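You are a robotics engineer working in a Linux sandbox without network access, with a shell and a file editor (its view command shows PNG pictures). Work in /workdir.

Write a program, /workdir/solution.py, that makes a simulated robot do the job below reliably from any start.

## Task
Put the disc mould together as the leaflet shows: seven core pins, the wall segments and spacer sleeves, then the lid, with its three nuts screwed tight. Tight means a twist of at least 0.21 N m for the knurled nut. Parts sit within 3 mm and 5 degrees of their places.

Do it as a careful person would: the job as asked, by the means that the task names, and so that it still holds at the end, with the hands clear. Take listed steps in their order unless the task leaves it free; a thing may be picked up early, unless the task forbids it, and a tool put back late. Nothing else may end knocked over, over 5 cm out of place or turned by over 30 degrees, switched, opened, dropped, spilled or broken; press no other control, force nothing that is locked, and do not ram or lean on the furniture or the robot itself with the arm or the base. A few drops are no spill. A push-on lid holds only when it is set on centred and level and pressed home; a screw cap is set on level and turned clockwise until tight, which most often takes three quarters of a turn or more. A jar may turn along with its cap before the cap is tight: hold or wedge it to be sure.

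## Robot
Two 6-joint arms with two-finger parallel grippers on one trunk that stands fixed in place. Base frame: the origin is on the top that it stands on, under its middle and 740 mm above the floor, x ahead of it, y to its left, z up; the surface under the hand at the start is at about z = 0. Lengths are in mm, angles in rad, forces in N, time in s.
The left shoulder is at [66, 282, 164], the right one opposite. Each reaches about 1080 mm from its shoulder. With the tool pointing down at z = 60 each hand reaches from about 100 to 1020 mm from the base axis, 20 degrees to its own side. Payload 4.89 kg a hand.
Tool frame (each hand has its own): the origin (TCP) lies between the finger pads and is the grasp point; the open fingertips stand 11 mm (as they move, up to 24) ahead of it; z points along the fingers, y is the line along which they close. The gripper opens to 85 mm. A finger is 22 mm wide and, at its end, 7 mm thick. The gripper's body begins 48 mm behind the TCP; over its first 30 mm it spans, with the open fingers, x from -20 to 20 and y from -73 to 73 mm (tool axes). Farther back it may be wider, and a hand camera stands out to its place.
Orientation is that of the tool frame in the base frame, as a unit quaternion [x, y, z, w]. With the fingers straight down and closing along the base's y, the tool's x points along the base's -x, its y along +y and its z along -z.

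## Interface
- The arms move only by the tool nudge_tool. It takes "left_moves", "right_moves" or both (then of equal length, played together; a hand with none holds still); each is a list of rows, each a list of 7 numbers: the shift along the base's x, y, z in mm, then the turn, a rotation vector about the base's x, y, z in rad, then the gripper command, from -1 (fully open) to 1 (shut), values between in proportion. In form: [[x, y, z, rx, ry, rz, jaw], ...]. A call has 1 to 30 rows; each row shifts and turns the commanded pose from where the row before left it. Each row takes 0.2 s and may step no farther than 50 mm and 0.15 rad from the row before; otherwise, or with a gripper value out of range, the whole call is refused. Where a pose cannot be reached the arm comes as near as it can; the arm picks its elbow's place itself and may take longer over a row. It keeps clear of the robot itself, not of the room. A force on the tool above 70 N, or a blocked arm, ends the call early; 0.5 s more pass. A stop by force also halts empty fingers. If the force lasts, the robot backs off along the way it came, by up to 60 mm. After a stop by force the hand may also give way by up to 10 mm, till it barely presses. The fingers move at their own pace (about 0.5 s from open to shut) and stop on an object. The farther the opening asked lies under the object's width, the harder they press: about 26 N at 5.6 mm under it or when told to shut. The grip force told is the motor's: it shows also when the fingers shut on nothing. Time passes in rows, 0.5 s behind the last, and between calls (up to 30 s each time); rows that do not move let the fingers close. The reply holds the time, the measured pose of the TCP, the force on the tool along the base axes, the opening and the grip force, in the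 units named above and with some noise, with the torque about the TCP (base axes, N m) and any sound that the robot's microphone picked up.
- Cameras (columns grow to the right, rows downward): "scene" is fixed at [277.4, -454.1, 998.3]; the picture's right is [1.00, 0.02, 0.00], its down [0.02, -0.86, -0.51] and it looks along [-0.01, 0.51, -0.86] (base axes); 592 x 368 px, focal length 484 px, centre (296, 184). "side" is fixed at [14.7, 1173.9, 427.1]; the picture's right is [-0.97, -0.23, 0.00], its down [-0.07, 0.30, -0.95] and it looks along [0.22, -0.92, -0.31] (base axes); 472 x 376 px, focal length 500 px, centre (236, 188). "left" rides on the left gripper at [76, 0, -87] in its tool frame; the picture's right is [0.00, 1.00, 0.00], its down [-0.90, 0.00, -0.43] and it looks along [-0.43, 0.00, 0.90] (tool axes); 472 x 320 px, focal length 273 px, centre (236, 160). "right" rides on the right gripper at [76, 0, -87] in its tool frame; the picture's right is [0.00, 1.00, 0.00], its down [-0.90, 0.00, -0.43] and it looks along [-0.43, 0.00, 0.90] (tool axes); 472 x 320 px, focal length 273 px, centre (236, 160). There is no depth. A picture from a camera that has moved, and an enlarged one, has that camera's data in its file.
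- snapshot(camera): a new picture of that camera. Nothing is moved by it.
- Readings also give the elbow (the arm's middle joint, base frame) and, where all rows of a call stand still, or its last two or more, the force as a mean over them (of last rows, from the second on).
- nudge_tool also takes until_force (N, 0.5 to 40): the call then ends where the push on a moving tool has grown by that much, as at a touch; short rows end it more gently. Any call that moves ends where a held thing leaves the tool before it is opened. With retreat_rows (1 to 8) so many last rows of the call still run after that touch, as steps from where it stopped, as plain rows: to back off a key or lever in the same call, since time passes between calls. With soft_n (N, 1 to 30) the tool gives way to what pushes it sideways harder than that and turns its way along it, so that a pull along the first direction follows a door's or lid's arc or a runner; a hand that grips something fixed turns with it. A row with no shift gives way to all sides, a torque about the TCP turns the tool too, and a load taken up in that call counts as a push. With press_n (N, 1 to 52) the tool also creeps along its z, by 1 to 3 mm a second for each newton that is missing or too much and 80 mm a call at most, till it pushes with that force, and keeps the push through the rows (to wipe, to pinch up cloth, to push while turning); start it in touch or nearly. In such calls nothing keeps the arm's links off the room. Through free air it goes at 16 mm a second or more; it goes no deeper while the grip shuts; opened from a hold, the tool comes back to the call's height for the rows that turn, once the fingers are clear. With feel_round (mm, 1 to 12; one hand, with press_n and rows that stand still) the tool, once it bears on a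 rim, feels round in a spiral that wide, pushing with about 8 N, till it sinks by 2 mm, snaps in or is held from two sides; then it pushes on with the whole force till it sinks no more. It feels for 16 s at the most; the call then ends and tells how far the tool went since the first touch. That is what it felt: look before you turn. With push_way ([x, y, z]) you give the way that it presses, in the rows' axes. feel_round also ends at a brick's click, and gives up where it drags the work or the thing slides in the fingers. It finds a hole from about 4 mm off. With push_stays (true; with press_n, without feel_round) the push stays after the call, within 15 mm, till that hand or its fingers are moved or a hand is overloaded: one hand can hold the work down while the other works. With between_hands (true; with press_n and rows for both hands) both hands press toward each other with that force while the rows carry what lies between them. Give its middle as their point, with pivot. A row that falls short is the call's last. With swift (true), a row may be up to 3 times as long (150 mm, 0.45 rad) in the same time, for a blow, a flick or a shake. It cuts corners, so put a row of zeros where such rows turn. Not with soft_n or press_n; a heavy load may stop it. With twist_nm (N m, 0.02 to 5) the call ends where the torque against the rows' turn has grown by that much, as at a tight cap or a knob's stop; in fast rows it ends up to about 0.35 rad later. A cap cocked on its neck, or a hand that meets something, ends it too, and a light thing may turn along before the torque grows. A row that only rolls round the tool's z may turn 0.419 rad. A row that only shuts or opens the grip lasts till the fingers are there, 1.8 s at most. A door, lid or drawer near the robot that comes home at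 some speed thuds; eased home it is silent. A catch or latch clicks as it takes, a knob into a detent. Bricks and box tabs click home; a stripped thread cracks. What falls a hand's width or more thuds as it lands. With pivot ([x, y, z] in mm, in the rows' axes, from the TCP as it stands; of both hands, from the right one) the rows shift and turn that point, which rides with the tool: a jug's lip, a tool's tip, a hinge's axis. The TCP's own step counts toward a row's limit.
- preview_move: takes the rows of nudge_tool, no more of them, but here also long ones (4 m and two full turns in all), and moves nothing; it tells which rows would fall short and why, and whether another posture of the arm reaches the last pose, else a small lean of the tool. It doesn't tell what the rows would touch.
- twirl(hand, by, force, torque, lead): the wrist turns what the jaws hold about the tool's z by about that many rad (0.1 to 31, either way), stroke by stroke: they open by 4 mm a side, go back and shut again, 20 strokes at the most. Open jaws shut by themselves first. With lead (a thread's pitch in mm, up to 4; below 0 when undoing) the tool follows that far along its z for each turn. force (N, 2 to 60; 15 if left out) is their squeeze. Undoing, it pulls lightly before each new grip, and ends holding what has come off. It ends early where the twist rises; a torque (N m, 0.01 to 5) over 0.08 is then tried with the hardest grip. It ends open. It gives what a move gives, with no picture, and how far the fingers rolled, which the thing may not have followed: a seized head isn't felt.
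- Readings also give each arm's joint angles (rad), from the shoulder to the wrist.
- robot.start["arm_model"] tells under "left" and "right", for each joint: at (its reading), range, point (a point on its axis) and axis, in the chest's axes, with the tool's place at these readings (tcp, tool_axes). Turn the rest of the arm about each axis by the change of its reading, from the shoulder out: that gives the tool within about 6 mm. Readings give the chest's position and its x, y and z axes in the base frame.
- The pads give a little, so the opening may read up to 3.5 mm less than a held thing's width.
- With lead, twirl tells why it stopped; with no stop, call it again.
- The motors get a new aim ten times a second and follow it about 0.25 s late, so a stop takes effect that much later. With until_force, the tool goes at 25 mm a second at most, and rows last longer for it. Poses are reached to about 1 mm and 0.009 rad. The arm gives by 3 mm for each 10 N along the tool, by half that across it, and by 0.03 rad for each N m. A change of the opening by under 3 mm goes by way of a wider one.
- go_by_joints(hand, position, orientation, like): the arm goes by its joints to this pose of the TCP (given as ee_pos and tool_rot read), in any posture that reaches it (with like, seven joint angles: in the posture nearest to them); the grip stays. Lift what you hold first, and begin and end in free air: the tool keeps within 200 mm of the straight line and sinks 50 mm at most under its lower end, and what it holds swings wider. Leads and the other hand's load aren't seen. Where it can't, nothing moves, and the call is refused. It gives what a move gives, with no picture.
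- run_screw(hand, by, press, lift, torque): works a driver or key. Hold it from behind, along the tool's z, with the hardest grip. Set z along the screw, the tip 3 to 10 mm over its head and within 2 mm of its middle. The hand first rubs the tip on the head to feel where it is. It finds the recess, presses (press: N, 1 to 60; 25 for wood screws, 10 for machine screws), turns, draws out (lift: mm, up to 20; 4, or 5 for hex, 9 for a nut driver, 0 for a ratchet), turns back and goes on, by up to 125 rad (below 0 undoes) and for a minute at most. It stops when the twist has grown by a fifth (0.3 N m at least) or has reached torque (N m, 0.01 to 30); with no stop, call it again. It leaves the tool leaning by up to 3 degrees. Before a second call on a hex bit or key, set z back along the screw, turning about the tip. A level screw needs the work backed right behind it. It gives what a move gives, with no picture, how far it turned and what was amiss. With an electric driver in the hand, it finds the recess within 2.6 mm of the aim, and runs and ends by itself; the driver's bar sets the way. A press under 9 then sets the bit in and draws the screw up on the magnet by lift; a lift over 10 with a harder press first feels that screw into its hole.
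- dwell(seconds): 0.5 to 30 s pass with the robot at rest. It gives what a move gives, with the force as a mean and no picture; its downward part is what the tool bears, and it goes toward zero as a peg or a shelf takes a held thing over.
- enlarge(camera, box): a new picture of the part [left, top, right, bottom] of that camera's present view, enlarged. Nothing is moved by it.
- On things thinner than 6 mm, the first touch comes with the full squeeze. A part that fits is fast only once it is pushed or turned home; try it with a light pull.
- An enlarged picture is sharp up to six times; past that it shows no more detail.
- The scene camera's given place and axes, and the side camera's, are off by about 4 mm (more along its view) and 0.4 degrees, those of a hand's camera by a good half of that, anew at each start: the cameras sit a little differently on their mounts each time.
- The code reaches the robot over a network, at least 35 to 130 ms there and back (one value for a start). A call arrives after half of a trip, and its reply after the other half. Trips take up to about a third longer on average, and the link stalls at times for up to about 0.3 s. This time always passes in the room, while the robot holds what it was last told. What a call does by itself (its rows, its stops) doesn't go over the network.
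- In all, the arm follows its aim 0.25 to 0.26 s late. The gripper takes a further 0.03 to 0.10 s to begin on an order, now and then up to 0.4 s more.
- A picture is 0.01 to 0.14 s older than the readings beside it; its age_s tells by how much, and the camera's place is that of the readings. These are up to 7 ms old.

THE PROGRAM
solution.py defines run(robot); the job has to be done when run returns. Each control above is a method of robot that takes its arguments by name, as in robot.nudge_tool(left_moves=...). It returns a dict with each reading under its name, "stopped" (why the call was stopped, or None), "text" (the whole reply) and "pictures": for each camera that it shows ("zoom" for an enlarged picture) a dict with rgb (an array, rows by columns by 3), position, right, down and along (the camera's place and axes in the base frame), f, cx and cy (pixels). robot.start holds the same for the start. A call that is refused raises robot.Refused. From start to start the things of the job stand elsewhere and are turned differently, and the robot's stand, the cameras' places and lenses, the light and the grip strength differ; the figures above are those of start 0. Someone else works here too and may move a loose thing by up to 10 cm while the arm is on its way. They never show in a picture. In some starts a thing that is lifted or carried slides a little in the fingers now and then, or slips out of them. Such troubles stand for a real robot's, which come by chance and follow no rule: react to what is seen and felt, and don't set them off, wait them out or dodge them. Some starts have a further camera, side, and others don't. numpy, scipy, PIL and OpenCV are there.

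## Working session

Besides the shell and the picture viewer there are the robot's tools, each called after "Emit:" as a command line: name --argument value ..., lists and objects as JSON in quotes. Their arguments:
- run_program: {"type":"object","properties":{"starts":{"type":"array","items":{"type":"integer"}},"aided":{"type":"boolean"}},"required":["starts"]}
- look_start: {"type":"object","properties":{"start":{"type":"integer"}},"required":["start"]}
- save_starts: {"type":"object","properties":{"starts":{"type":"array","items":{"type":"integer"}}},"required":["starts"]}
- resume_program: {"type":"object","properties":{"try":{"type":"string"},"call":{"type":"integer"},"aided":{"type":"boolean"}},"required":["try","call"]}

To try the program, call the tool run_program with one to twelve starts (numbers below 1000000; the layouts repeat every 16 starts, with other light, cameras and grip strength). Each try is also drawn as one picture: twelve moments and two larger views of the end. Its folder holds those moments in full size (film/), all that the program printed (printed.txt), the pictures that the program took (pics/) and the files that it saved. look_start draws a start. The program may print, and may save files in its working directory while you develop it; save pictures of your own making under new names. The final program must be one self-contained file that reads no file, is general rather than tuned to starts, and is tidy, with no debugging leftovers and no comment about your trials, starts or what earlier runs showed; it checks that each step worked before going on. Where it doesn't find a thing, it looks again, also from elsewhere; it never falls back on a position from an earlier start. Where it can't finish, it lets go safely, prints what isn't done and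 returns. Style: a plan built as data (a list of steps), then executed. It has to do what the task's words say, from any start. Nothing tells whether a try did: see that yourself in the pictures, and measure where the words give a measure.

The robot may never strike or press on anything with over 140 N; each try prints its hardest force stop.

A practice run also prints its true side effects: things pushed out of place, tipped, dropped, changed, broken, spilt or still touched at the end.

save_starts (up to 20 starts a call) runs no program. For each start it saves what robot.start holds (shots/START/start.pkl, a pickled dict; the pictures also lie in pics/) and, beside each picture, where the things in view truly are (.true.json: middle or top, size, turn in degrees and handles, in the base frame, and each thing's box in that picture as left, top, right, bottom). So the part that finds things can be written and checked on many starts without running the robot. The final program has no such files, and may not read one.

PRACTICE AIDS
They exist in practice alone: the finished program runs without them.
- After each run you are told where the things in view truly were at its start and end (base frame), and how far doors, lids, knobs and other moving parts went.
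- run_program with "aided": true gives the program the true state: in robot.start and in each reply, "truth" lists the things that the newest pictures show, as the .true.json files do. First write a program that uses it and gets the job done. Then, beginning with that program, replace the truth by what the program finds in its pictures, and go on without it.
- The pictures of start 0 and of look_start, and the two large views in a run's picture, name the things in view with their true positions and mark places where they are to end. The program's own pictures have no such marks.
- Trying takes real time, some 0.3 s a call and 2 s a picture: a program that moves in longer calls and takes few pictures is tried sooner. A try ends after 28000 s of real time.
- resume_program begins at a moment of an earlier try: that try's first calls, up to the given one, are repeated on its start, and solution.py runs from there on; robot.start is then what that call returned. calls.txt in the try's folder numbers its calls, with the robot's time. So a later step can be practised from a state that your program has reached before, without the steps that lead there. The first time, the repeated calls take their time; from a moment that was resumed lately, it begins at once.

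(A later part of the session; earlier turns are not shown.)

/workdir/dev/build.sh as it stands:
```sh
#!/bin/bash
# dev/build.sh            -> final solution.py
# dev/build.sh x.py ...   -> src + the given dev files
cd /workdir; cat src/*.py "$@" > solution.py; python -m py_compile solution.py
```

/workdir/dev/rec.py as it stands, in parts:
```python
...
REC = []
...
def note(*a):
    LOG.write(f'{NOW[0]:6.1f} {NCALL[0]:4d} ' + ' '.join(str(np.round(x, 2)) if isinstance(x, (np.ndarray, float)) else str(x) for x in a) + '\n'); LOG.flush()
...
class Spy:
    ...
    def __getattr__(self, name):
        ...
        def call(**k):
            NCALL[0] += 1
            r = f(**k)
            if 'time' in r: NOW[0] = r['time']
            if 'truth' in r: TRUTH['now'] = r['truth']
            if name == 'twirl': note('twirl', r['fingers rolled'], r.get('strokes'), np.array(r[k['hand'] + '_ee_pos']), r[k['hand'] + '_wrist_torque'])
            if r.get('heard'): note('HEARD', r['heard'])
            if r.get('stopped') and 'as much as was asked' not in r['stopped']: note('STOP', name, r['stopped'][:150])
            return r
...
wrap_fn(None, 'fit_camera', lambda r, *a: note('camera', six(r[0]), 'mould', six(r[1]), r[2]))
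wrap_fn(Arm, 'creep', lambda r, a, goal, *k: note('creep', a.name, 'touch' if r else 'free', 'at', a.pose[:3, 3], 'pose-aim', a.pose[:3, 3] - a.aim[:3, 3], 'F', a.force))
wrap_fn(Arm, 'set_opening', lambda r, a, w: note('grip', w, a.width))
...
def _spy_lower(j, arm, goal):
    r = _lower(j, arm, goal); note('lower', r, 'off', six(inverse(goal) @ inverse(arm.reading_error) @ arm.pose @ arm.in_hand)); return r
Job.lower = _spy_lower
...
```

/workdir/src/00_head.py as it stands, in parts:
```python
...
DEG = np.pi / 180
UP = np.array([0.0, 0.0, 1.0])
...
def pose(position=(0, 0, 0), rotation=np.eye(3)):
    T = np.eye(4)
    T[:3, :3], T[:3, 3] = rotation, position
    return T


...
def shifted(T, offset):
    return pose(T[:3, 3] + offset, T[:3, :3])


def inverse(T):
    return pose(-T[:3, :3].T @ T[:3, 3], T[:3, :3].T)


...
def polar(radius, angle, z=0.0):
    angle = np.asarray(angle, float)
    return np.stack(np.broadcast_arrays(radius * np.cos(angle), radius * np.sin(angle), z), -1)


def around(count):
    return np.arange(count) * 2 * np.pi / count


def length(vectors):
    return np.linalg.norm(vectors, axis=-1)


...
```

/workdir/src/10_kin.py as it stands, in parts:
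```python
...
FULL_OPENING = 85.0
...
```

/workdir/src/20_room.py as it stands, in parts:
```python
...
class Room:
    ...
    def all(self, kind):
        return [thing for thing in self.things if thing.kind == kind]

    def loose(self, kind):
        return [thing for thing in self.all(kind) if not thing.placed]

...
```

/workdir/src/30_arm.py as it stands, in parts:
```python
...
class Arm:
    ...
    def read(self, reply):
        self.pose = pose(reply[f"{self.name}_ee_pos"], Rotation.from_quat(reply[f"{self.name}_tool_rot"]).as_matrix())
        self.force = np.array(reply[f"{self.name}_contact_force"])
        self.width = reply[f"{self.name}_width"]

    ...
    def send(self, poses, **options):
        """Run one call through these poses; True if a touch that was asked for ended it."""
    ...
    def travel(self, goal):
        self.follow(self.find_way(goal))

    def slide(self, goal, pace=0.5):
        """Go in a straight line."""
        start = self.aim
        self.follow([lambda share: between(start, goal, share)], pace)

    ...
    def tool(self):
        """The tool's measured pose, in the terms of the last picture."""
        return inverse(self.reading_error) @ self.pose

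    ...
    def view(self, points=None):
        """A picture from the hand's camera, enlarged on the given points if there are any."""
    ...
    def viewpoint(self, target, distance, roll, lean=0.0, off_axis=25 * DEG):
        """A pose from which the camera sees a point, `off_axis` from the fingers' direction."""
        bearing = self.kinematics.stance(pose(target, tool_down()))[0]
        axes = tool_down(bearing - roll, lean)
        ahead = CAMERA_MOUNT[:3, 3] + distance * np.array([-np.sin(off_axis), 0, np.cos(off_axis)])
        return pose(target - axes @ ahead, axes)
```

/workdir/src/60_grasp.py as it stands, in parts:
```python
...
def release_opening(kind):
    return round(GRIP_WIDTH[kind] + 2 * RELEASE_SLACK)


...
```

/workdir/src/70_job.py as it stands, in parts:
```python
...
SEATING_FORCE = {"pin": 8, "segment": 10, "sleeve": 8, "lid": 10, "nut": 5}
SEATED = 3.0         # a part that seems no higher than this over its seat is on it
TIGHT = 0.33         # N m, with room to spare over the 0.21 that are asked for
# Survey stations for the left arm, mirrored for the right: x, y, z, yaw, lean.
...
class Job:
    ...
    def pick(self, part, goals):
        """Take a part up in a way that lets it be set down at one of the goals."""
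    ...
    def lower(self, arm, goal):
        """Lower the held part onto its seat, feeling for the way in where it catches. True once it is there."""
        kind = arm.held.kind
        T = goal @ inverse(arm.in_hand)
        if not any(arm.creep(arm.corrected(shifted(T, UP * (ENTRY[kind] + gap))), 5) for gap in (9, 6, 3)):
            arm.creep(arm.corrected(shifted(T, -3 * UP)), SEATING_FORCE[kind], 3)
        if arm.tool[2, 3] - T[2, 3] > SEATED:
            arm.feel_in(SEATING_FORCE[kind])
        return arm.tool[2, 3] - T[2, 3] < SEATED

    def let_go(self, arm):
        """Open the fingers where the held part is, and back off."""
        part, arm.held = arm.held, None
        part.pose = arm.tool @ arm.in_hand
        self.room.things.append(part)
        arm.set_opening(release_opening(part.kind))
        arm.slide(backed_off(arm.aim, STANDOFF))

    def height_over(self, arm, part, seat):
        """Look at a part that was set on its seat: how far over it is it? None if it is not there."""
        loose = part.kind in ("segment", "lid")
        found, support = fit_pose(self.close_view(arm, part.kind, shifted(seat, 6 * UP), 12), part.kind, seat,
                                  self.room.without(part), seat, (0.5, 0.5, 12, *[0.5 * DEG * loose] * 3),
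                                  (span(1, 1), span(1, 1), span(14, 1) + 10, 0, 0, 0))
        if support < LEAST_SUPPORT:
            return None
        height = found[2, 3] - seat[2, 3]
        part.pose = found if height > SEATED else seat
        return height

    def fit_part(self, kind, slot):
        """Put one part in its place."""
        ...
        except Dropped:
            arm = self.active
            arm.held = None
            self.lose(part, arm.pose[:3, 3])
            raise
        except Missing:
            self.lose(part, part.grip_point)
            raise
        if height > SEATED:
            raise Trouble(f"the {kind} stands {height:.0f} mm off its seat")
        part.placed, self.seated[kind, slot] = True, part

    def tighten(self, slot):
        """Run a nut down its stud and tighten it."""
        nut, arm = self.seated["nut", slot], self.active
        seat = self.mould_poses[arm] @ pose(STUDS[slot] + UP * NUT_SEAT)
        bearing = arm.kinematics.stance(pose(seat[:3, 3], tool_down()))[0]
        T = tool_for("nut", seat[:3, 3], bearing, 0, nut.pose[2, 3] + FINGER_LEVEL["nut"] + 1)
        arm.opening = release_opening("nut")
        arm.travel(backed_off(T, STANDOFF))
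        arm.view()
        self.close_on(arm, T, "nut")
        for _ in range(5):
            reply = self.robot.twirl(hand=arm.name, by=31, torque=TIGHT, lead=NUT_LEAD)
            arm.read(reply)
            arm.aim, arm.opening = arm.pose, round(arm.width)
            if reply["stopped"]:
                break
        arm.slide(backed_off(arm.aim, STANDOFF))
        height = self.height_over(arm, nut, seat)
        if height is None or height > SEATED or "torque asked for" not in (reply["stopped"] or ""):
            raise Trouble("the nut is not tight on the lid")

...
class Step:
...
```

```bash
cd /workdir; python - <<'E'
def sub(f,a,b):
    s=open(f).read(); assert s.count(a)>=1,(f,a,s.count(a)); open(f,'w').write(s.replace(a,b))
J='src/70_job.py'
sub(J,'''SEATED = 3.0         # a part that seems no higher than this over its seat is on it
''','''# A part that seems no higher than this over its seat is on it.
SEATED = {"pin": 6.0, "segment": 4.0, "sleeve": 6.0, "lid": 3.0, "nut": 3.0}
''')
sub(J,"T[2, 3] > SEATED:","T[2, 3] > SEATED[kind]:")
sub(J,"T[2, 3] < SEATED\n","T[2, 3] < SEATED[kind]\n")
sub(J,"found if height > SEATED else","found if height > SEATED[part.kind] else")
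sub(J,"        if height > SEATED:","        if height > SEATED[kind]:")
sub(J,"height > SEATED or",'height > SEATED["nut"] or')
R='dev/rec.py'
sub(R,"            if r.get('heard')","            if 'feel_round' in k: note('FEEL', np.array(r[[x for x in k if 'moves' in x][0][:-6] + '_ee_pos']), np.array(r[[x for x in k if 'moves' in x][0][:-6] + '_contact_force']), r['text'][:420].replace('\\n', ' | '))\n            if r.get('heard')")
sub(R,"inverse(arm.reading_error) @ arm.pose @ arm.in_hand","arm.tool @ arm.in_hand")
sub(R,"a.pose[:3, 3], 'pose-aim'","a.tool[:3, 3], 'pose-aim'")
E
cat > dev/t_chaos.py <<'E'


# ---- dev: feel_round and drop trials
import random
OFF = [0.0]
_lower2 = Job.lower
def _off_lower(j, arm, goal):
    d = polar(OFF[0], random.uniform(0, 6.28)); OFF[0] = 0; note('offset', d)
    return _lower2(j, arm, shifted(goal, d))
Job.lower = _off_lower
def off_fit(job, kind, slot, off):
    OFF[0] = off; job.fit_part(kind, slot)
def drop(job, kind):
    part = min(job.room.loose(kind), key=lambda t: length(t.grip_point - (330, 0, 0)) + random.uniform(0, 150))
    try:
        grasp = job.pick(part, None); arm = grasp.arm
        h = random.uniform(0, 40); side = polar(random.uniform(0, 12), random.uniform(0, 6.28))
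        arm.slide(shifted(arm.aim, UP * h + side * (h > 10)), 0.4)
        arm.held = None; arm.opening = release_opening(kind) + 8
        v = polar(random.uniform(0, 8), random.uniform(0, 6.28)) + UP * random.uniform(0, 10)
        note('drop', kind, h + 25, v, part.grip_point)
        arm.send([shifted(arm.aim, v * (i + 1)) for i in range(4)])
    except Dropped:
        arm = job.active; arm.held = None; note('REAL SLIP', kind)
    if part in job.room.things: job.room.things.remove(part)
    near = part.grip_point
    arm.slide(shifted(arm.aim, UP * 50)); arm.opening = FULL_OPENING
    for roll, lean in ((-100, 0), (0, -15), (100, 0)):
        with suppress(NoWay):
            arm.travel(arm.viewpoint(np.r_[near[:2], 0], 330, roll * DEG, lean * DEG, 15 * DEG))
            arm.view(); REC[-1]['dropped'] = (kind, near)
            arm.view(np.r_[near[:2], 10] + polar(75, around(8))); REC[-1]['dropped'] = (kind, near)
    name = {'pin': 'core pin', 'segment': 'wall segment', 'sleeve': 'spacer sleeve', 'lid': 'mould lid', 'nut': 'knurled nut'}[kind]
    ts = [t for r in REC[-6:] for t in r['truth'] or [] if t['name'] == name]
    known = [t.grip_point for t in job.room.all(kind)]
    ts = [t for t in ts if kind in ('segment', 'lid') or all(length(np.array(t['centre']) - k) > 9 for k in known)]
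    if ts:
        t = min(ts, key=lambda t: length(np.array(t['centre']) - near)); note('LANDED', kind, np.array(t['centre']) - near, {k: t[k] for k in t if k not in ('name', 'box')})
PLAN = PLAN[:2] + [Step('off pin', off_fit, ('pin', 0, 3.0), 1), Step('off pin', off_fit, ('pin', 2, 4.5), 1), Step('off seg', off_fit, ('segment', 0, 3.0), 1),
                   Step('off sleeve', off_fit, ('sleeve', 0, 3.5), 1)] + [Step('drop ' + k, drop, (k,), 1) for k in ('pin', 'pin', 'pin', 'sleeve', 'sleeve', 'nut', 'nut', 'nut', 'segment', 'segment', 'lid')]
_carry2 = carry_out
def carry_out(job, step):
    return _carry2(job, step) or (not job.active.held and step.aim[:3] in ('off', 'dro'))
E
dev/build.sh dev/rec.py dev/t_chaos.py
```

```text
(no output)
```

Emit:
run_program --starts '[4,6,8,13,21,23]' --aided true

```text
start 4: the program ran to its end; ended at 582 s after 366 calls; force stops 0; side effects: none; picture: runs/013_start4/film.png
truly, at the start (base frame, mm): core pin middle [255.0, -86.0, 32.0], turned 90.0 degrees; core pin middle [255.0, -124.0, 32.0], turned 90.0 degrees; core pin middle [255.0, -162.0, 32.0], turned 90.0 degrees; core pin middle [255.0, -200.0, 32.0], turned 90.0 degrees; core pin middle [255.0, -238.0, 32.0], turned 90.0 degrees; core pin middle [255.0, -276.0, 32.0], turned 90.0 degrees; core pin middle [255.0, -314.0, 32.0], turned 90.0 degrees; wall segment middle [396.0, -143.0, 18.0], turned -68.0 degrees; spacer sleeve middle [403.0, -268.0, 18.0], turned -67.0 degrees; wall segment middle [367.0, -376.0, 18.0], turned 34.0 degrees; spacer sleeve middle [229.0, 35.0, 18.0], turned 29.0 degrees; wall segment middle [560.0, -196.0, 18.0], turned -2.0 degrees; spacer sleeve middle [523.0, -25.0, 18.0], turned 127.0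 degrees; mould lid middle [449.0, 503.0, 19.0], turned -17.0 degrees; knurled nut middle [240.0, 252.0, 8.0], turned -3.0 degrees; knurled nut middle [342.0, 300.0, 8.0], turned 175.0 degrees
truly, at the end (base frame, mm): core pin middle [380.0, 100.0, 31.0], turned 90.0 degrees; core pin middle [380.0, 138.0, 31.0], turned 90.0 degrees; core pin middle [360.0, -122.0, 6.0], turned 13.0 degrees; core pin middle [255.0, -200.0, 32.0], turned 90.0 degrees; core pin middle [255.0, -238.0, 32.0], turned 90.0 degrees; core pin middle [255.0, -276.0, 32.0], turned 90.0 degrees; core pin middle [312.0, -395.0, 6.0], turned -24.0 degrees; wall segment middle [444.0, 99.0, 32.0], turned -90.0 degrees; spacer sleeve middle [399.0, -288.0, 9.0], turned 0.0 degrees; wall segment middle [380.0, -395.0, 18.0], turned 27.0 degrees; spacer sleeve middle [236.0, 28.0, 18.0], turned 44.0 degrees; wall segment middle [566.0, -209.0, 18.0], turned 15.0 degrees; spacer sleeve middle [493.0, 100.0, 32.0], turned 98.0 degrees; mould lid middle [447.0, 504.0, 19.0], turned -16.0 degrees; knurled nut middle [240.0, 252.0, 8.0], turned -3.0 degrees; knurled nut middle [406.0, 286.0, 8.0], turned -179.0 degrees
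drop nut: the fingers did not close on the nut
drop nut: a nut is not where it was seen
drop nut: a nut is not where it was seen
The mould is together and its nuts are tight.

start 6: the program ran to its end; ended at 599 s after 383 calls; force stops 0; side effects: none; picture: runs/013_start6/film.png
truly, at the start (base frame, mm): core pin middle [255.0, -36.0, 32.0], turned 90.0 degrees; core pin middle [255.0, -74.0, 32.0], turned 90.0 degrees; core pin middle [255.0, -112.0, 32.0], turned 90.0 degrees; core pin middle [255.0, -150.0, 32.0], turned 90.0 degrees; core pin middle [255.0, -188.0, 32.0], turned 90.0 degrees; core pin middle [255.0, -226.0, 32.0], turned 90.0 degrees; core pin middle [255.0, -264.0, 32.0], turned 90.0 degrees; wall segment middle [344.0, -155.0, 18.0], turned 84.0 degrees; wall segment middle [433.0, -147.0, 18.0], turned -97.0 degrees; spacer sleeve middle [337.0, -367.0, 18.0], turned -33.0 degrees; wall segment middle [579.0, -222.0, 18.0], turned 0.0 degrees; spacer sleeve middle [187.0, -71.0, 18.0], turned -43.0 degrees; mould lid middle [458.0, 556.0, 19.0], turned -101.0 degrees; knurled nut middle [255.0, 324.0, 8.0], turned -136.0 degrees; knurled nut middle [488.0, 260.0, 8.0], turned 17.0 degrees; knurled nut middle [218.0, 212.0, 8.0], turned -25.0 degrees
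truly, at the end (base frame, mm): core pin middle [380.0, 150.0, 31.0], turned 89.0 degrees; core pin middle [380.0, 188.0, 31.0], turned 84.0 degrees; core pin middle [250.0, -92.0, 26.0], turned 16.0 degrees; core pin middle [260.0, -144.0, 47.0], turned 89.0 degrees; core pin middle [255.0, -188.0, 32.0], turned 90.0 degrees; core pin middle [255.0, -226.0, 32.0], turned 90.0 degrees; core pin middle [257.0, -255.0, 47.0], turned 90.0 degrees; wall segment middle [356.0, -146.0, 18.0], turned 69.0 degrees; wall segment middle [444.0, 149.0, 32.0], turned -90.0 degrees; spacer sleeve middle [337.0, -367.0, 18.0], turned -33.0 degrees; wall segment middle [580.0, -242.0, 18.0], turned 15.0 degrees; spacer sleeve middle [90.0, 60.0, 9.0], turned -139.0 degrees; mould lid middle [457.0, 556.0, 19.0], turned -101.0 degrees; knurled nut middle [291.0, 304.0, 15.0], turned -134.0 degrees; knurled nut middle [488.0, 259.0, 8.0], turned 19.0 degrees; knurled nut middle [216.0, 205.0, 8.0], turned -21.0 degrees
off sleeve: a sleeve slipped out of the right hand
drop sleeve: a sleeve is not where it was seen
drop sleeve: a sleeve is not where it was seen
The mould is together and its nuts are tight.

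start 8: the program ran to its end; ended at 674 s after 391 calls; force stops 0; side effects: dm nut on the floor; picture: runs/013_start8/film.png
truly, at the start (base frame, mm): core pin middle [255.0, -286.0, 32.0], turned 90.0 degrees; core pin middle [255.0, -324.0, 32.0], turned 90.0 degrees; core pin middle [255.0, -362.0, 32.0], turned 90.0 degrees; core pin middle [255.0, -400.0, 32.0], turned 90.0 degrees; wall segment middle [411.0, -385.0, 18.0], turned -82.0 degrees; spacer sleeve middle [519.0, -260.0, 18.0], turned 107.0 degrees; wall segment middle [89.0, -158.0, 18.0], turned 100.0 degrees; spacer sleeve middle [311.0, -502.0, 18.0], turned 22.0 degrees; wall segment middle [383.0, -644.0, 18.0], turned -43.0 degrees; spacer sleeve middle [454.0, -256.0, 18.0], turned -114.0 degrees; mould lid middle [390.0, 154.0, 19.0], turned 103.0 degrees; knurled nut middle [138.0, -12.0, 8.0], turned 16.0 degrees; knurled nut middle [89.0, 201.0, 8.0], turned -124.0 degrees; knurled nut middle [189.0, 273.0, 8.0], turned 75.0 degrees; leaflet middle [660.0, -45.0, 133.0], turned -94.0 degrees
truly, at the end (base frame, mm): core pin middle [380.0, -100.0, 31.0], turned 85.0 degrees; core pin middle [255.0, -362.0, 32.0], turned 78.0 degrees; core pin middle [179.0, -374.0, 6.0], turned 100.0 degrees; core pin middle [268.0, -421.0, 26.0], turned 149.0 degrees; core pin middle [255.0, -476.0, 32.0], turned 90.0 degrees; core pin middle [255.0, -514.0, 32.0], turned 90.0 degrees; wall segment middle [444.0, -100.0, 32.0], turned -90.0 degrees; spacer sleeve middle [435.0, -285.0, 18.0], turned 92.0 degrees; wall segment middle [101.0, -146.0, 18.0], turned 93.0 degrees; spacer sleeve middle [311.0, -502.0, 18.0], turned 22.0 degrees; wall segment middle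 [374.0, -651.0, 18.0], turned -53.0 degrees; spacer sleeve middle [492.0, -100.0, 32.0], turned -114.0 degrees; mould lid middle [391.0, 156.0, 19.0], turned 103.0 degrees; knurled nut middle [113.0, 9.0, 8.0], turned 106.0 degrees; knurled nut middle [-586.0, 2218.0, -725.0], turned -85.0 degrees; knurled nut middle [195.0, 273.0, 8.0], turned 75.0 degrees
drop sleeve: the fingers did not close on the sleeve
drop sleeve: a sleeve is not where it was seen
The mould is together and its nuts are tight.

start 13: the program ran to its end; ended at 647 s after 424 calls; force stops 0; side effects: none; picture: runs/013_start13/film.png
truly, at the start (base frame, mm): core pin middle [255.0, -86.0, 32.0], turned 90.0 degrees; core pin middle [255.0, -124.0, 32.0], turned 90.0 degrees; core pin middle [255.0, -162.0, 32.0], turned 90.0 degrees; core pin middle [255.0, -200.0, 32.0], turned 90.0 degrees; core pin middle [255.0, -238.0, 32.0], turned 90.0 degrees; core pin middle [255.0, -276.0, 32.0], turned 90.0 degrees; core pin middle [255.0, -314.0, 32.0], turned 90.0 degrees; wall segment middle [324.0, -134.0, 18.0], turned -87.0 degrees; spacer sleeve middle [192.0, 72.0, 18.0], turned -123.0 degrees; wall segment middle [414.0, -171.0, 18.0], turned -90.0 degrees; spacer sleeve middle [567.0, -307.0, 18.0], turned -93.0 degrees; wall segment middle [493.0, -110.0, 18.0], turned -96.0 degrees; spacer sleeve middle [116.0, -32.0, 18.0], turned -123.0 degrees; mould lid middle [351.0, 435.0, 19.0], turned -106.0 degrees; knurled nut middle [191.0, -23.0, 8.0], turned -35.0 degrees; knurled nut middle [416.0, 260.0, 8.0], turned -108.0 degrees
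truly, at the end (base frame, mm): core pin middle [380.0, 100.0, 31.0], turned 90.0 degrees; core pin middle [380.0, 138.0, 31.0], turned 90.0 degrees; core pin middle [255.0, -162.0, 32.0], turned 78.0 degrees; core pin middle [247.0, -191.0, 38.0], turned 67.0 degrees; core pin middle [255.0, -238.0, 32.0], turned 90.0 degrees; core pin middle [255.0, -276.0, 32.0], turned 86.0 degrees; core pin middle [255.0, -314.0, 32.0], turned 90.0 degrees; wall segment middle [444.0, 100.0, 32.0], turned -90.0 degrees; spacer sleeve middle [493.0, 100.0, 32.0], turned 175.0 degrees; wall segment middle [408.0, -183.0, 18.0], turned -64.0 degrees; spacer sleeve middle [567.0, -307.0, 18.0], turned -98.0 degrees; wall segment middle [488.0, -108.0, 18.0], turned -110.0 degrees; spacer sleeve middle [110.0, -38.0, 18.0], turned -129.0 degrees; mould lid middle [356.0, 431.0, 19.0], turned -106.0 degrees; knurled nut middle [170.0, 24.0, 8.0], turned 92.0 degrees; knurled nut middle [415.0, 260.0, 8.0], turned -111.0 degrees
The mould is together and its nuts are tight.

start 21: the program ran to its end; ended at 606 s after 367 calls; force stops 0; side effects: none; picture: runs/013_start21/film.png
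truly, at the start (base frame, mm): core pin middle [255.0, -186.0, 32.0], turned 90.0 degrees; core pin middle [255.0, -224.0, 32.0], turned 90.0 degrees; core pin middle [255.0, -262.0, 32.0], turned 90.0 degrees; core pin middle [255.0, -300.0, 32.0], turned 90.0 degrees; wall segment middle [363.0, -346.0, 18.0], turned -83.0 degrees; spacer sleeve middle [181.0, -374.0, 18.0], turned -30.0 degrees; wall segment middle [105.0, -175.0, 18.0], turned 63.0 degrees; spacer sleeve middle [452.0, -407.0, 18.0], turned 77.0 degrees; wall segment middle [373.0, -181.0, 18.0], turned 147.0 degrees; spacer sleeve middle [487.0, -145.0, 18.0], turned -124.0 degrees; mould lid middle [301.0, 398.0, 19.0], turned 33.0 degrees; knurled nut middle [156.0, 208.0, 8.0], turned -70.0 degrees; knurled nut middle [336.0, 205.0, 8.0], turned 139.0 degrees; knurled nut middle [185.0, 21.0, 8.0], turned -108.0 degrees; leaflet middle [643.0, 68.0, 133.0], turned -89.0 degrees
truly, at the end (base frame, mm): core pin middle [380.0, 0.0, 31.0], turned 90.0 degrees; core pin middle [380.0, 38.0, 31.0], turned 90.0 degrees; core pin middle [255.0, -262.0, 32.0], turned 91.0 degrees; wall segment middle [346.0, -333.0, 18.0], turned -71.0 degrees; spacer sleeve middle [182.0, -377.0, 18.0], turned -51.0 degrees; wall segment middle [120.0, -187.0, 18.0], turned 38.0 degrees; spacer sleeve middle [453.0, -405.0, 18.0], turned 78.0 degrees; wall segment middle [444.0, 2.0, 32.0], turned -89.0 degrees; spacer sleeve middle [493.0, 0.0, 32.0], turned -124.0 degrees; mould lid middle [309.0, 393.0, 19.0], turned 33.0 degrees; knurled nut middle [156.0, 208.0, 8.0], turned -70.0 degrees; knurled nut middle [336.0, 205.0, 8.0], turned 139.0 degrees; knurled nut middle [232.0, 103.0, 8.0], turned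 -110.0 degrees
drop nut: the fingers did not close on the nut
drop nut: a nut is not where it was seen
drop nut: a nut is not where it was seen
The mould is together and its nuts are tight.

start 23: the program ran to its end; ended at 641 s after 418 calls; force stops 0; side effects: none; picture: runs/013_start23/film.png
truly, at the start (base frame, mm): core pin middle [255.0, -86.0, 32.0], turned 90.0 degrees; core pin middle [255.0, -124.0, 32.0], turned 90.0 degrees; core pin middle [255.0, -162.0, 32.0], turned 90.0 degrees; core pin middle [255.0, -200.0, 32.0], turned 90.0 degrees; wall segment middle [371.0, -378.0, 18.0], turned -37.0 degrees; spacer sleeve middle [320.0, -152.0, 18.0], turned -81.0 degrees; wall segment middle [403.0, -182.0, 18.0], turned -90.0 degrees; spacer sleeve middle [579.0, -188.0, 18.0], turned -35.0 degrees; wall segment middle [486.0, -155.0, 18.0], turned -87.0 degrees; spacer sleeve middle [57.0, -140.0, 18.0], turned -29.0 degrees; mould lid middle [441.0, 469.0, 19.0], turned 164.0 degrees; knurled nut middle [107.0, 183.0, 8.0], turned -125.0 degrees; knurled nut middle [250.0, 208.0, 8.0], turned 153.0 degrees; knurled nut middle [191.0, 314.0, 8.0], turned 87.0 degrees; leaflet middle [657.0, 79.0, 133.0], turned -86.0 degrees
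truly, at the end (base frame, mm): core pin middle [380.0, 138.0, 31.0], turned 98.0 degrees; core pin middle [255.0, -162.0, 32.0], turned 98.0 degrees; core pin middle [238.0, -216.0, 26.0], turned 158.0 degrees; core pin middle [256.0, -249.0, 47.0], turned 81.0 degrees; core pin middle [255.0, -276.0, 32.0], turned 90.0 degrees; core pin middle [255.0, -314.0, 32.0], turned 90.0 degrees; wall segment middle [365.0, -388.0, 18.0], turned -24.0 degrees; spacer sleeve middle [317.0, -143.0, 18.0], turned -88.0 degrees; wall segment middle [444.0, 99.0, 32.0], turned -91.0 degrees; spacer sleeve middle [493.0, 100.0, 32.0], turned -54.0 degrees; wall segment middle [468.0, -165.0, 18.0], turned -89.0 degrees; spacer sleeve middle [33.0, -141.0, 9.0], turned -120.0 degrees; mould lid middle [444.0, 472.0, 19.0], turned 164.0 degrees; knurled nut middle [67.0, 196.0, 8.0], turned -73.0 degrees; knurled nut middle [251.0, 204.0, 8.0], turned 148.0 degrees; knurled nut middle [252.0, 249.0, 8.0], turned 91.0 degrees
drop nut: the fingers did not close on the nut
The mould is together and its nuts are tight.
```

```bash
cd /workdir; for s in 4 6 8 13 21 23; do echo "-- $s"; grep -E "offset|FEEL|lower|REAL" runs/013_start$s/log.txt | cut -c1-330; done | head -70
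```

```text
-- 4
 191.8   88 offset [-2.79  1.1   0.  ]
 199.4   92 lower True off [-1.37 -2.39  0.93 -0.53  0.31  0.19]
 220.1  107 offset [-4.06  1.93  0.  ]
 231.5  112 FEEL [379.5 138.9  60.5] [0.3 0.7 1.1] time: 231.5 | left_ee_pos: [-245.4, 710.9, 380.2] | left_tool_rot: [0.976, -0.219, -0.001, -0.002] | left_contact_force: [-0.1, -0.2, -1.0] | left_mean force: [-0.09, 0.05, 0.0] | left_wrist_torque: [-0.02, -0.05, -0.01] | left_width: 84.9 | left_finger_force: 0.1 | left_joint a
 231.5  112 lower True off [-1.64 -4.29 -0.03 -1.25  0.07  0.04]
 252.4  127 offset [ 0.76 -2.9   0.  ]
 263.3  132 FEEL [459.8  79.   57.6] [-0.5  0.  -1.1] time: 263.3 | left_ee_pos: [-245.4, 710.9, 380.2] | left_tool_rot: [0.976, -0.219, -0.001, -0.002] | left_contact_force: [-0.3, 0.3, 0.1] | left_mean force: [-0.1, 0.09, 0.13] | left_wrist_torque: [-0.05, 0.0, 0.0] | left_width: 84.9 | left_finger_force: 0.1 | left_joint angl
 263.3  132 lower True off [-1.29  2.4  -0.91  0.19 -0.37 -0.73]
 282.3  147 offset [1.53 3.15 0.  ]
 293.3  152 FEEL [493.5 100.4  56. ] [1.3 0.2 0.5] time: 293.3 | left_ee_pos: [-245.4, 710.9, 380.2] | left_tool_rot: [0.976, -0.219, -0.001, -0.002] | left_contact_force: [-0.7, 0.2, -0.2] | left_mean force: [0.01, -0.09, 0.05] | left_wrist_torque: [0.01, -0.01, -0.02] | left_width: 84.9 | left_finger_force: 0.1 | left_joint an
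 293.3  152 lower True off [ 0.69 -3.52 -0.34 -0.41 -0.64 -0.4 ]
-- 6
 182.7   88 offset [-2.54 -1.6   0.  ]
 190.0   92 lower True off [ 0.38 -1.47  0.08 -0.11  0.    0.14]
 210.2  107 offset [3.66 2.62 0.  ]
 232.8  112 FEEL [379.7 189.1  87.8] [ 1.7 -2.6  6.5] time: 232.8 | left_ee_pos: [-245.2, 710.5, 379.8] | left_tool_rot: [0.977, -0.213, 0.002, -0.002] | left_contact_force: [0.1, 0.3, 0.0] | left_mean force: [0.0, -0.1, 0.03] | left_wrist_torque: [0.01, -0.02, 0.03] | left_width: 85.2 | left_finger_force: 0.1 | left_joint angle
 232.8  112 lower False off [-2.31  4.19 21.08 -0.36 -0.06 -0.07]
 235.5  116 offset [-0.  0.  0.]
 242.9  120 lower True off [-0.22 -0.53  0.19  0.12  0.05  0.1 ]
 262.4  135 offset [ 1.17 -2.76  0.  ]
 269.6  139 lower True off [-0.94  1.91  1.63  0.59  0.41 -0.  ]
-- 8
 196.3   88 offset [-0.52 -2.95  0.  ]
 203.9   92 lower True off [ 2.36  0.15  0.79 -0.08 -0.09 -0.12]
 226.3  107 offset [ 3.72 -2.53  0.  ]
 238.8  112 FEEL [380.3 -62.7  62.6] [-0.6 -0.3  1.1] time: 238.8 | left_ee_pos: [-245.2, 710.8, 379.3] | left_tool_rot: [0.976, -0.219, 0.0, 0.001] | left_contact_force: [-0.1, -0.3, 0.5] | left_mean force: [-0.13, -0.04, -0.04] | left_wrist_torque: [0.02, 0.02, -0.01] | left_width: 85.3 | left_finger_force: 0.1 | left_joint an
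 238.8  112 lower True off [ 3.91 -3.07  0.1  -0.93 -0.52 -0.25]
 259.1  127 offset [2.88 0.84 0.  ]
 269.3  132 FEEL [ 460.8 -118.5   56.4] [ 0.   0.4 -1.9] time: 269.3 | left_ee_pos: [-245.2, 710.8, 379.3] | left_tool_rot: [0.976, -0.219, 0.0, 0.001] | left_contact_force: [0.3, 0.8, -0.1] | left_mean force: [0.08, -0.05, -0.18] | left_wrist_torque: [-0.03, 0.0, 0.0] | left_width: 85.3 | left_finger_force: 0.0 | left_joint ang
 269.3  132 lower True off [-2.67 -0.49 -0.03  0.06  0.16  0.66]
 289.2  147 offset [-3.08  1.67  0.  ]
 301.2  152 FEEL [492.4 -99.4  56. ] [0.3 0.1 0.5] time: 301.2 | left_ee_pos: [-245.2, 710.8, 379.3] | left_tool_rot: [0.976, -0.219, 0.0, 0.001] | left_contact_force: [-0.2, 0.2, -0.2] | left_mean force: [-0.07, 0.1, -0.06] | left_wrist_torque: [0.0, -0.01, -0.01] | left_width: 85.3 | left_finger_force: 0.0 | left_joint angles:
 301.2  152 lower True off [ 2.99 -0.93 -0.15 -0.16 -0.7   0.07]
-- 13
 188.2   88 offset [ 2.99 -0.24  0.  ]
 199.7   93 FEEL [379.9  98.8  61. ] [-0.5  0.3  1.6] time: 199.7 | left_ee_pos: [-246.6, 708.9, 379.4] | left_tool_rot: [0.976, -0.219, 0.0, -0.002] | left_contact_force: [0.3, -0.3, 0.0] | left_mean force: [-0.09, -0.05, -0.01] | left_wrist_torque: [0.0, 0.0, -0.01] | left_width: 85.3 | left_finger_force: 0.0 | left_joint angl
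 199.7   93 lower True off [-0.37  3.83 -0.27  0.58 -0.25 -0.14]
 220.3  108 offset [-3.16  3.21  0.  ]
 230.9  113 FEEL [378.6 138.6  60.8] [ 0.5 -0.4  0.8] time: 230.9 | left_ee_pos: [-246.6, 708.9, 379.4] | left_tool_rot: [0.976, -0.219, 0.0, -0.002] | left_contact_force: [0.0, 0.3, 0.3] | left_mean force: [0.07, -0.01, -0.11] | left_wrist_torque: [0.01, 0.02, 0.0] | left_width: 85.3 | left_finger_force: 0.0 | left_joint angles
 230.9  113 lower True off [-3.31 -2.82  0.35 -1.53  0.59 -0.1 ]
 250.1  128 offset [0.65 2.93 0.  ]
 263.7  133 FEEL [462.1  80.6  56.4] [-0.5  0.2 -2.1] time: 263.7 | left_ee_pos: [-246.6, 708.9, 379.4] | left_tool_rot: [0.976, -0.219, 0.0, -0.002] | left_contact_force: [0.8, 0.1, 0.9] | left_mean force: [-0.07, -0.03, 0.04] | left_wrist_torque: [-0.02, -0.01, 0.01] | left_width: 85.3 | left_finger_force: 0.1 | left_joint ang
 263.7  133 lower True off [-0.99 -3.17  3.08  0.11  2.16 -0.  ]
 283.1  148 offset [3.08 1.67 0.  ]
 293.4  153 FEEL [493.2 100.1  56.5] [-0.1 -0.9  1. ] time: 293.4 | left_ee_pos: [-246.6, 708.9, 379.4] | left_tool_rot: [0.976, -0.219, 0.0, -0.002] | left_contact_force: [0.6, -0.3, 0.0] | left_mean force: [0.0, -0.02, 0.04] | left_wrist_torque: [0.01, 0.02, 0.0] | left_width: 85.3 | left_finger_force: 0.0 | left_joint angles:
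 293.4  153 lower True off [-0.16 -2.63 -0.66  0.63 -0.14 -0.24]
-- 21
 188.4   88 offset [ 2.98 -0.37  0.  ]
 198.0   93 FEEL [380.1  -0.2  61.6] [0.3 0.6 0.7] time: 198.0 | left_ee_pos: [-246.1, 710.5, 379.1] | left_tool_rot: [0.977, -0.215, 0.0, -0.002] | left_contact_force: [0.1, -0.4, 0.5] | left_mean force: [-0.14, -0.05, -0.07] | left_wrist_torque: [0.02, -0.02, 0.01] | left_width: 85.4 | left_finger_force: 0.1 | left_joint angle
 198.0   93 lower True off [ 0.35  2.21 -0.05 -0.97 -0.59  0.09]
 218.7  108 offset [ 2.7 -3.6  0. ]
 231.2  113 FEEL [380.6  38.6  60.5] [-1.2 -0.7  1.1] time: 231.2 | left_ee_pos: [-246.2, 710.5, 379.1] | left_tool_rot: [0.977, -0.215, 0.0, -0.002] | left_contact_force: [0.4, -1.6, 0.0] | left_mean force: [0.07, 0.1, -0.08] | left_wrist_torque: [0.0, -0.02, -0.01] | left_width: 85.4 | left_finger_force: 0.0 | left_joint angle
 231.2  113 lower True off [ 3.71  2.67  0.59  0.19 -0.37 -0.07]
 255.0  128 offset [1.68 2.49 0.  ]
 268.8  133 FEEL [460.2  23.   57.5] [-0.3 -0.5 -1.5] time: 268.8 | left_ee_pos: [-246.1, 710.5, 379.1] | left_tool_rot: [0.977, -0.215, 0.0, -0.002] | left_contact_force: [0.1, -0.2, 0.9] | left_mean force: [-0.04, 0.03, -0.03] | left_wrist_torque: [-0.01, 0.01, 0.0] | left_width: 85.4 | left_finger_force: 0.0 | left_joint angl
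 268.8  133 lower True off [-1.9  -2.13  1.79 -0.59  1.41  0.85]
 288.8  148 offset [ 0.11 -3.5   0.  ]
 299.9  153 FEEL [493.5  -0.3  56.1] [-0.8  0.6  0.1] time: 299.9 | left_ee_pos: [-246.2, 710.5, 379.1] | left_tool_rot: [0.977, -0.215, 0.0, -0.002] | left_contact_force: [0.2, 0.8, -0.1] | left_mean force: [-0.04, -0.04, -0.06] | left_wrist_torque: [-0.02, -0.02, 0.02] | left_width: 85.4 | left_finger_force: 0.1 | left_joint a
 299.9  153 lower True off [-0.41  3.16 -0.84  0.94 -0.18  0.08]
-- 23
 185.8   88 offset [ 1.85 -2.36  0.  ]
 195.1   93 FEEL [379.3  99.5  61.1] [-0.4  0.1  0.4] time: 195.1 | left_ee_pos: [-247.3, 708.7, 381.2] | left_tool_rot: [0.976, -0.219, 0.0, -0.002] | left_contact_force: [0.1, 0.3, -0.3] | left_mean force: [0.18, -0.01, 0.02] | left_wrist_torque: [0.02, -0.01, -0.01] | left_width: 85.0 | left_finger_force: 0.2 | left_joint ang
 195.1   93 lower True off [ 1.79  1.96  0.07 -0.4   0.27  0.24]
 215.7  108 offset [-1.44 -4.26  0.  ]
 238.6  113 FEEL [375.2 129.1  82.7] [ 1.2 -1.2  6.6] time: 238.6 | left_ee_pos: [-247.4, 708.7, 381.2] | left_tool_rot: [0.976, -0.219, 0.0, -0.002] | left_contact_force: [0.9, -0.6, 0.5] | left_mean force: [0.02, -0.06, -0.01] | left_wrist_torque: [0.04, -0.03, -0.01] | left_width: 85.0 | left_finger_force: 0.1 | left_joint an
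 238.6  113 lower False off [-4.55  2.93 21.29 -0.26 -0.04 -0.21]
 241.2  117 offset [0. 0. 0.]
 248.4  121 lower True off [-0.05  0.06  1.04  0.35 -0.3  -0.22]
 269.3  136 offset [-1.75 -2.44  0.  ]
```

```bash
cd /workdir; for s in 4 6 8 13 21 23; do echo "-- $s"; grep -E " drop [a-z]+ [0-9]|LANDED" runs/013_start$s/log.txt | sed -E "s/'centre'.*'size'/size/; s/\{//; s/'//g" | cut -c13-120 | paste - - | sed -E 's/ +/ /g' | cut -c1-190; done
```

```text
-- 4
drop pin 60.69 [-3.54 -3.06 6.11] [ 254.76 -161.86 32. ]	LANDED pin [105.24 39.86 -26. ] size: [12.0, 12.0, 54.0], yaw: 13.0, tilt: 90, foot_top_z: [-1.0, 13.0]}
drop pin 58.72 [-1.01 0.07 7.63] [ 254.71 -313.04 32. ]	LANDED pin [ 57.29 -81.96 -26. ] size: [12.0, 12.0, 54.0], yaw: -24.0, tilt: 90, foot_top_z: [-1.0, 13.0]}
drop pin 30.69 [ 3.86 -0.17 1.11] [ 254.84 -199.99 32. ]	LANDED pin [ 0.16 -0.01 0. ] size: [12.0, 12.0, 54.0], yaw: 90.0, tilt: 0, foot_top_z: [5.0, 59.0]}
drop sleeve 39.84 [ 4.1 -2.74 1.98] [229.76 35.5 18. ]	LANDED sleeve [ 6.24 -7.5 0. ] size: [20.0, 20.0, 36.0], yaw: 44.0, tilt: 0, foot_top_z: [0.0, 36.0]}
drop sleeve 55.54 [ 6.38 -0.31 3.62] [ 403.5 -267.11 18. ]	LANDED sleeve [ -4.5 -20.89 -9. ] size: [20.0, 20.0, 36.0], yaw: 0.0, tilt: 90, foot_top_z: [-4.0, 22.0]}
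drop segment 54.88 [2.73 5.89 7.26] [ 560.73 -176.38 18. ]	LANDED segment [ 5.27 -32.62 0. ] size: [156.0, 52.0, 36.0], yaw: 15.0, tilt: 0, foot_top_z: [0.0, 36.0]
drop segment 44.06 [0.38 0.43 2.07] [ 356.85 -359.43 18. ]	LANDED segment [ 23.15 -35.57 0. ] size: [156.0, 52.0, 36.0], yaw: 27.0, tilt: 0, foot_top_z: [0.0, 36.0]
drop lid 35.59 [0.5 0.05 4.08] [444.72 485.11 5. ]	LANDED lid [ 2.28 18.89 14. ] size: [223.0, 216.0, 38.0], yaw: -16.0, tilt: 0, foot_top_z: [0.0, 38.0]}
-- 6
drop pin 50.03 [1.15 1.74 6.2 ] [ 255.51 -149.32 32. ]	LANDED pin [ 4.49 5.32 15. ] size: [12.0, 12.0, 54.0], yaw: 89.0, tilt: 0, foot_top_z: [20.0, 74.0]}
drop pin 51.2 [-3.27 4.04 8.22] [ 255.56 -111.18 32. ]	LANDED pin [-4.56 19.18 -6. ] size: [12.0, 12.0, 54.0], yaw: 16.0, tilt: 90, foot_top_z: [19.0, 33.0]}
drop pin 59.76 [7.07 0.96 3.45] [ 255.13 -263.58 32. ]	LANDED pin [ 1.87 8.58 15. ] size: [12.0, 12.0, 54.0], yaw: 90.0, tilt: 0, foot_top_z: [20.0, 74.0]}
drop nut 63.06 [ 5.63 -5.21 9.65] [218.6 212.95 5. ]	LANDED nut [-2.6 -7.95 3. ] size: [31.0, 31.0, 16.0], yaw: -21.0, tilt: 0, foot_top_z: [0.0, 16.0]}
drop nut 31.45 [-0.88 0.42 7.6 ] [488.79 260.19 5. ]	LANDED nut [-0.79 -0.19 3. ] size: [31.0, 31.0, 16.0], yaw: 17.0, tilt: 0, foot_top_z: [0.0, 16.0]}
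drop nut 33.29 [ 0.91 -1.47 9.28] [254.95 324.12 5. ]	LANDED nut [ 0.05 -0.12 3. ] size: [31.0, 31.0, 16.0], yaw: -136.0, tilt: 0, foot_top_z: [0.0, 16.0]}
drop segment 45.07 [-0.22 0.14 9.18] [ 326.34 -152.14 18. ]	LANDED segment [29.66 6.14 0. ] size: [156.0, 52.0, 36.0], yaw: 69.0, tilt: 0, foot_top_z: [0.0, 36.0]}
drop segment 43.74 [-4.72 3.85 2.55] [ 579.58 -202.91 18. ]	LANDED segment [ 0.42 -39.09 0. ] size: [156.0, 52.0, 36.0], yaw: 15.0, tilt: 0, foot_top_z: [0.0, 36.0]
drop lid 30.94 [-2.68 -1. 5.98] [440.76 559.78 5. ]	LANDED lid [16.24 -3.78 14. ] size: [223.0, 216.0, 38.0], yaw: -101.0, tilt: 0, foot_top_z: [0.0, 38.0]}
-- 8
drop pin 40.85 [ 1.96 -7.1 7.41] [ 255.82 -437.71 32. ]	LANDED pin [-0.82 14.71 5. ] size: [12.0, 12.0, 54.0], yaw: 98.0, tilt: 43, foot_top_z: [13.0, 61.0]}
drop pin 30.65 [ 2.17 -5.81 0.88] [ 255.51 -362.32 32. ]	LANDED pin [-0.51 0.32 0. ] size: [12.0, 12.0, 54.0], yaw: 90.0, tilt: 0, foot_top_z: [5.0, 59.0]}
drop pin 41.84 [-3.88 -3.3 5.02] [ 255.34 -396.89 32. ]	LANDED pin [-0.34 -1.11 0. ] size: [12.0, 12.0, 54.0], yaw: 92.0, tilt: 5, foot_top_z: [5.0, 60.0]}
drop nut 50.54 [ 3.02 -3.75 0.63] [138.6 -12.42 5. ]	LANDED nut [-25.6 21.42 3. ] size: [31.0, 31.0, 16.0], yaw: 106.0, tilt: 180, foot_top_z: [0.0, 16.0]}
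drop nut 57.34 [-0.37 -0.5 4.91] [189.35 272.87 5. ]	LANDED nut [5.65 0.13 3. ] size: [31.0, 31.0, 16.0], yaw: 75.0, tilt: 0, foot_top_z: [0.0, 16.0]}
drop nut 47.26 [ 1.4 -3.92 4.54] [ 89.51 201.08 5. ]	LANDED nut [105.49 71.92 3. ] size: [31.0, 31.0, 16.0], yaw: 75.0, tilt: 0, foot_top_z: [0.0, 16.0]}
drop segment 41.65 [-3.29 -2.41 1.93] [ 70.81 -161.5 18. ]	LANDED segment [30.19 15.5 0. ] size: [156.0, 52.0, 36.0], yaw: 93.0, tilt: 0, foot_top_z: [0.0, 36.0]}
drop segment 43.16 [1.74 1.2 7.25] [ 396.57 -630.08 18. ]	LANDED segment [-22.57 -20.92 0. ] size: [156.0, 52.0, 36.0], yaw: -53.0, tilt: 0, foot_top_z: [0.0, 36.0
drop lid 26.58 [-1.21 7.27 0.2 ] [409.17 159.09 5. ]	LANDED lid [-18.17 -3.09 14. ] size: [223.0, 216.0, 38.0], yaw: 103.0, tilt: 0, foot_top_z: [0.0, 38.0]}
-- 13
drop pin 55.48 [-7.13 0.74 5.15] [ 253.98 -200.29 32. ]	LANDED pin [-6.98 9.29 6. ] size: [12.0, 12.0, 54.0], yaw: 67.0, tilt: 35, foot_top_z: [11.0, 65.0]}
drop pin 26.07 [-0.45 -1.1 7.44] [ 253.86 -162.09 32. ]	LANDED pin [1.14 0.09 0. ] size: [12.0, 12.0, 54.0], yaw: 78.0, tilt: 0, foot_top_z: [5.0, 59.0]}
drop pin 46.11 [-5.4 2.13 8.31] [ 254.21 -276.41 32. ]	LANDED pin [0.79 0.41 0. ] size: [12.0, 12.0, 54.0], yaw: 86.0, tilt: 0, foot_top_z: [5.0, 59.0]}
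drop sleeve 60.02 [-7.53 2.19 5.05] [115.92 -32.33 18. ]	LANDED sleeve [-5.92 -5.67 0. ] size: [20.0, 20.0, 36.0], yaw: -129.0, tilt: 0, foot_top_z: [0.0, 36.0]}
drop sleeve 57.68 [ 0.77 -0.61 5.31] [ 566.96 -306.93 18. ]	LANDED sleeve [ 0.04 -0.07 0. ] size: [20.0, 20.0, 36.0], yaw: -98.0, tilt: 0, foot_top_z: [0.0, 36.0]}
drop nut 38.45 [2.69 5.14 9.15] [189.99 -23.02 5. ]	LANDED nut [-19.99 47.02 3. ] size: [31.0, 31.0, 16.0], yaw: 92.0, tilt: 180, foot_top_z: [0.0, 16.0]}
drop nut 47.8 [-5.32 -1.73 6.33] [415.89 259.72 5. ]	LANDED nut [0.11 0.28 3. ] size: [31.0, 31.0, 16.0], yaw: -108.0, tilt: 0, foot_top_z: [0.0, 16.0]}
drop nut 48.18 [ 4.58 -2.34 0.29] [221.4 222.78 5. ]	LANDED nut [193.6 37.22 3. ] size: [31.0, 31.0, 16.0], yaw: -111.0, tilt: 0, foot_top_z: [0.0, 16.0]}
drop segment 58.67 [-0.09 -0.07 3.15] [ 511.39 -112.07 18. ]	LANDED segment [-24.39 3.07 0. ] size: [156.0, 52.0, 36.0], yaw: -112.0, tilt: 0, foot_top_z: [0.0, 36.
drop segment 56.76 [ 1.73 -4.07 3.61] [ 430.75 -170.76 18. ]	LANDED segment [-22.75 -12.24 0. ] size: [156.0, 52.0, 36.0], yaw: -64.0, tilt: 0, foot_top_z: [0.0, 36.0
drop lid 36.66 [-0.26 0.44 2.81] [333.28 441.42 5. ]	LANDED lid [ 22.72 -10.42 14. ] size: [223.0, 216.0, 38.0], yaw: -106.0, tilt: 0, foot_top_z: [0.0, 38.0]}
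-- 21
drop pin 34.12 [ 0.1 -0.06 8.46] [ 254.33 -262.74 32. ]	LANDED pin [0.67 0.74 0. ] size: [12.0, 12.0, 54.0], yaw: 91.0, tilt: 0, foot_top_z: [5.0, 59.0]}
drop pin 64.29 [-5.74 -4.53 3.07] [ 254.54 -300.88 32. ]	LANDED pin [0.46 1.88 0. ] size: [12.0, 12.0, 54.0], yaw: 89.0, tilt: 0, foot_top_z: [5.0, 59.0]}
drop pin 39.7 [ 5.38 -1.71 3.17] [ 254.31 -337.68 32. ]	LANDED pin [11.69 17.68 -6. ] size: [12.0, 12.0, 54.0], yaw: 157.0, tilt: 90, foot_top_z: [18.0, 34.0]}
drop sleeve 36.14 [-0.12 -3.36 9.12] [ 179.36 -374.08 18. ]	LANDED sleeve [1.64 0.08 0. ] size: [20.0, 20.0, 36.0], yaw: -30.0, tilt: 0, foot_top_z: [0.0, 36.0]}
drop sleeve 40.13 [2.11 3.72 1.13] [ 451.58 -407.74 18. ]	LANDED sleeve [1.42 2.74 0. ] size: [20.0, 20.0, 36.0], yaw: 78.0, tilt: 0, foot_top_z: [0.0, 36.0]}
drop segment 62.89 [ 1.13 -0.36 3.09] [ 87.51 -166.82 18. ]	LANDED segment [ 32.49 -20.18 0. ] size: [156.0, 52.0, 36.0], yaw: 38.0, tilt: 0, foot_top_z: [0.0, 36.0]
drop segment 35.67 [-3.96 6.13 0.54] [ 381.2 -343.43 18. ]	LANDED segment [-35.2 10.43 0. ] size: [156.0, 52.0, 36.0], yaw: -71.0, tilt: 0, foot_top_z: [0.0, 36.0
drop lid 63.2 [3.07 6.8 7.8 ] [310.66 381.37 5. ]	LANDED lid [-1.66 11.63 14. ] size: [223.0, 216.0, 38.0], yaw: 33.0, tilt: 0, foot_top_z: [0.0, 38.0]}
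-- 23
drop pin 61.64 [1.14 0.13 9.3 ] [ 255.33 -162.49 32. ]	LANDED pin [-0.33 0.49 0. ] size: [12.0, 12.0, 54.0], yaw: 98.0, tilt: 0, foot_top_z: [5.0, 59.0]}
drop pin 58.2 [-2.47 5.22 9.66] [ 255.38 -200.46 32. ]	LANDED pin [-17.38 -15.54 -6. ] size: [12.0, 12.0, 54.0], yaw: 158.0, tilt: 90, foot_top_z: [17.0, 34.0]}
drop pin 42.89 [ 6.03 -3.55 6.23] [ 256.09 -244.44 32. ]	LANDED pin [-0.09 -4.56 15. ] size: [12.0, 12.0, 54.0], yaw: 81.0, tilt: 0, foot_top_z: [20.0, 74.0]}
drop sleeve 60.69 [ 7.53 -0.3 6.89] [ 320.99 -152.33 18. ]	LANDED sleeve [-3.99 9.33 0. ] size: [20.0, 20.0, 36.0], yaw: -88.0, tilt: 0, foot_top_z: [0.0, 36.0]}
drop sleeve 64.42 [-2.97 -4.62 1.91] [ 58.18 -140.35 18. ]	LANDED sleeve [-25.18 -0.65 -9. ] size: [20.0, 20.0, 36.0], yaw: -120.0, tilt: 90, foot_top_z: [-4.0, 22.
drop nut 49.43 [-2.02 5.94 4.05] [249.9 207.54 5. ]	LANDED nut [ 1.1 -3.54 3. ] size: [31.0, 31.0, 16.0], yaw: 148.0, tilt: 0, foot_top_z: [0.0, 16.0]}
drop nut 42.5 [ 0.39 -0.48 2.13] [106.98 183.18 5. ]	LANDED nut [-39.98 12.82 3. ] size: [31.0, 31.0, 16.0], yaw: -73.0, tilt: 180, foot_top_z: [0.0, 16.0]}
drop segment 56.8 [-0.72 1.94 5.71] [ 505.4 -154.4 18. ]	LANDED segment [-37.4 -10.6 0. ] size: [156.0, 52.0, 36.0], yaw: -89.0, tilt: 0, foot_top_z: [0.0, 36.0]}
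drop segment 30.09 [ 0.59 -3.4 1.94] [ 381.99 -362.67 18. ]	LANDED segment [-16.99 -25.33 0. ] size: [156.0, 52.0, 36.0], yaw: -24.0, tilt: 0, foot_top_z: [0.0, 36.0
drop lid 64.45 [4.2 6.05 2.12] [446.29 485.76 5. ]	LANDED lid [ -2.29 -13.76 14. ] size: [223.0, 216.0, 38.0], yaw: 164.0, tilt: 0, foot_top_z: [0.0, 38.0]}
```

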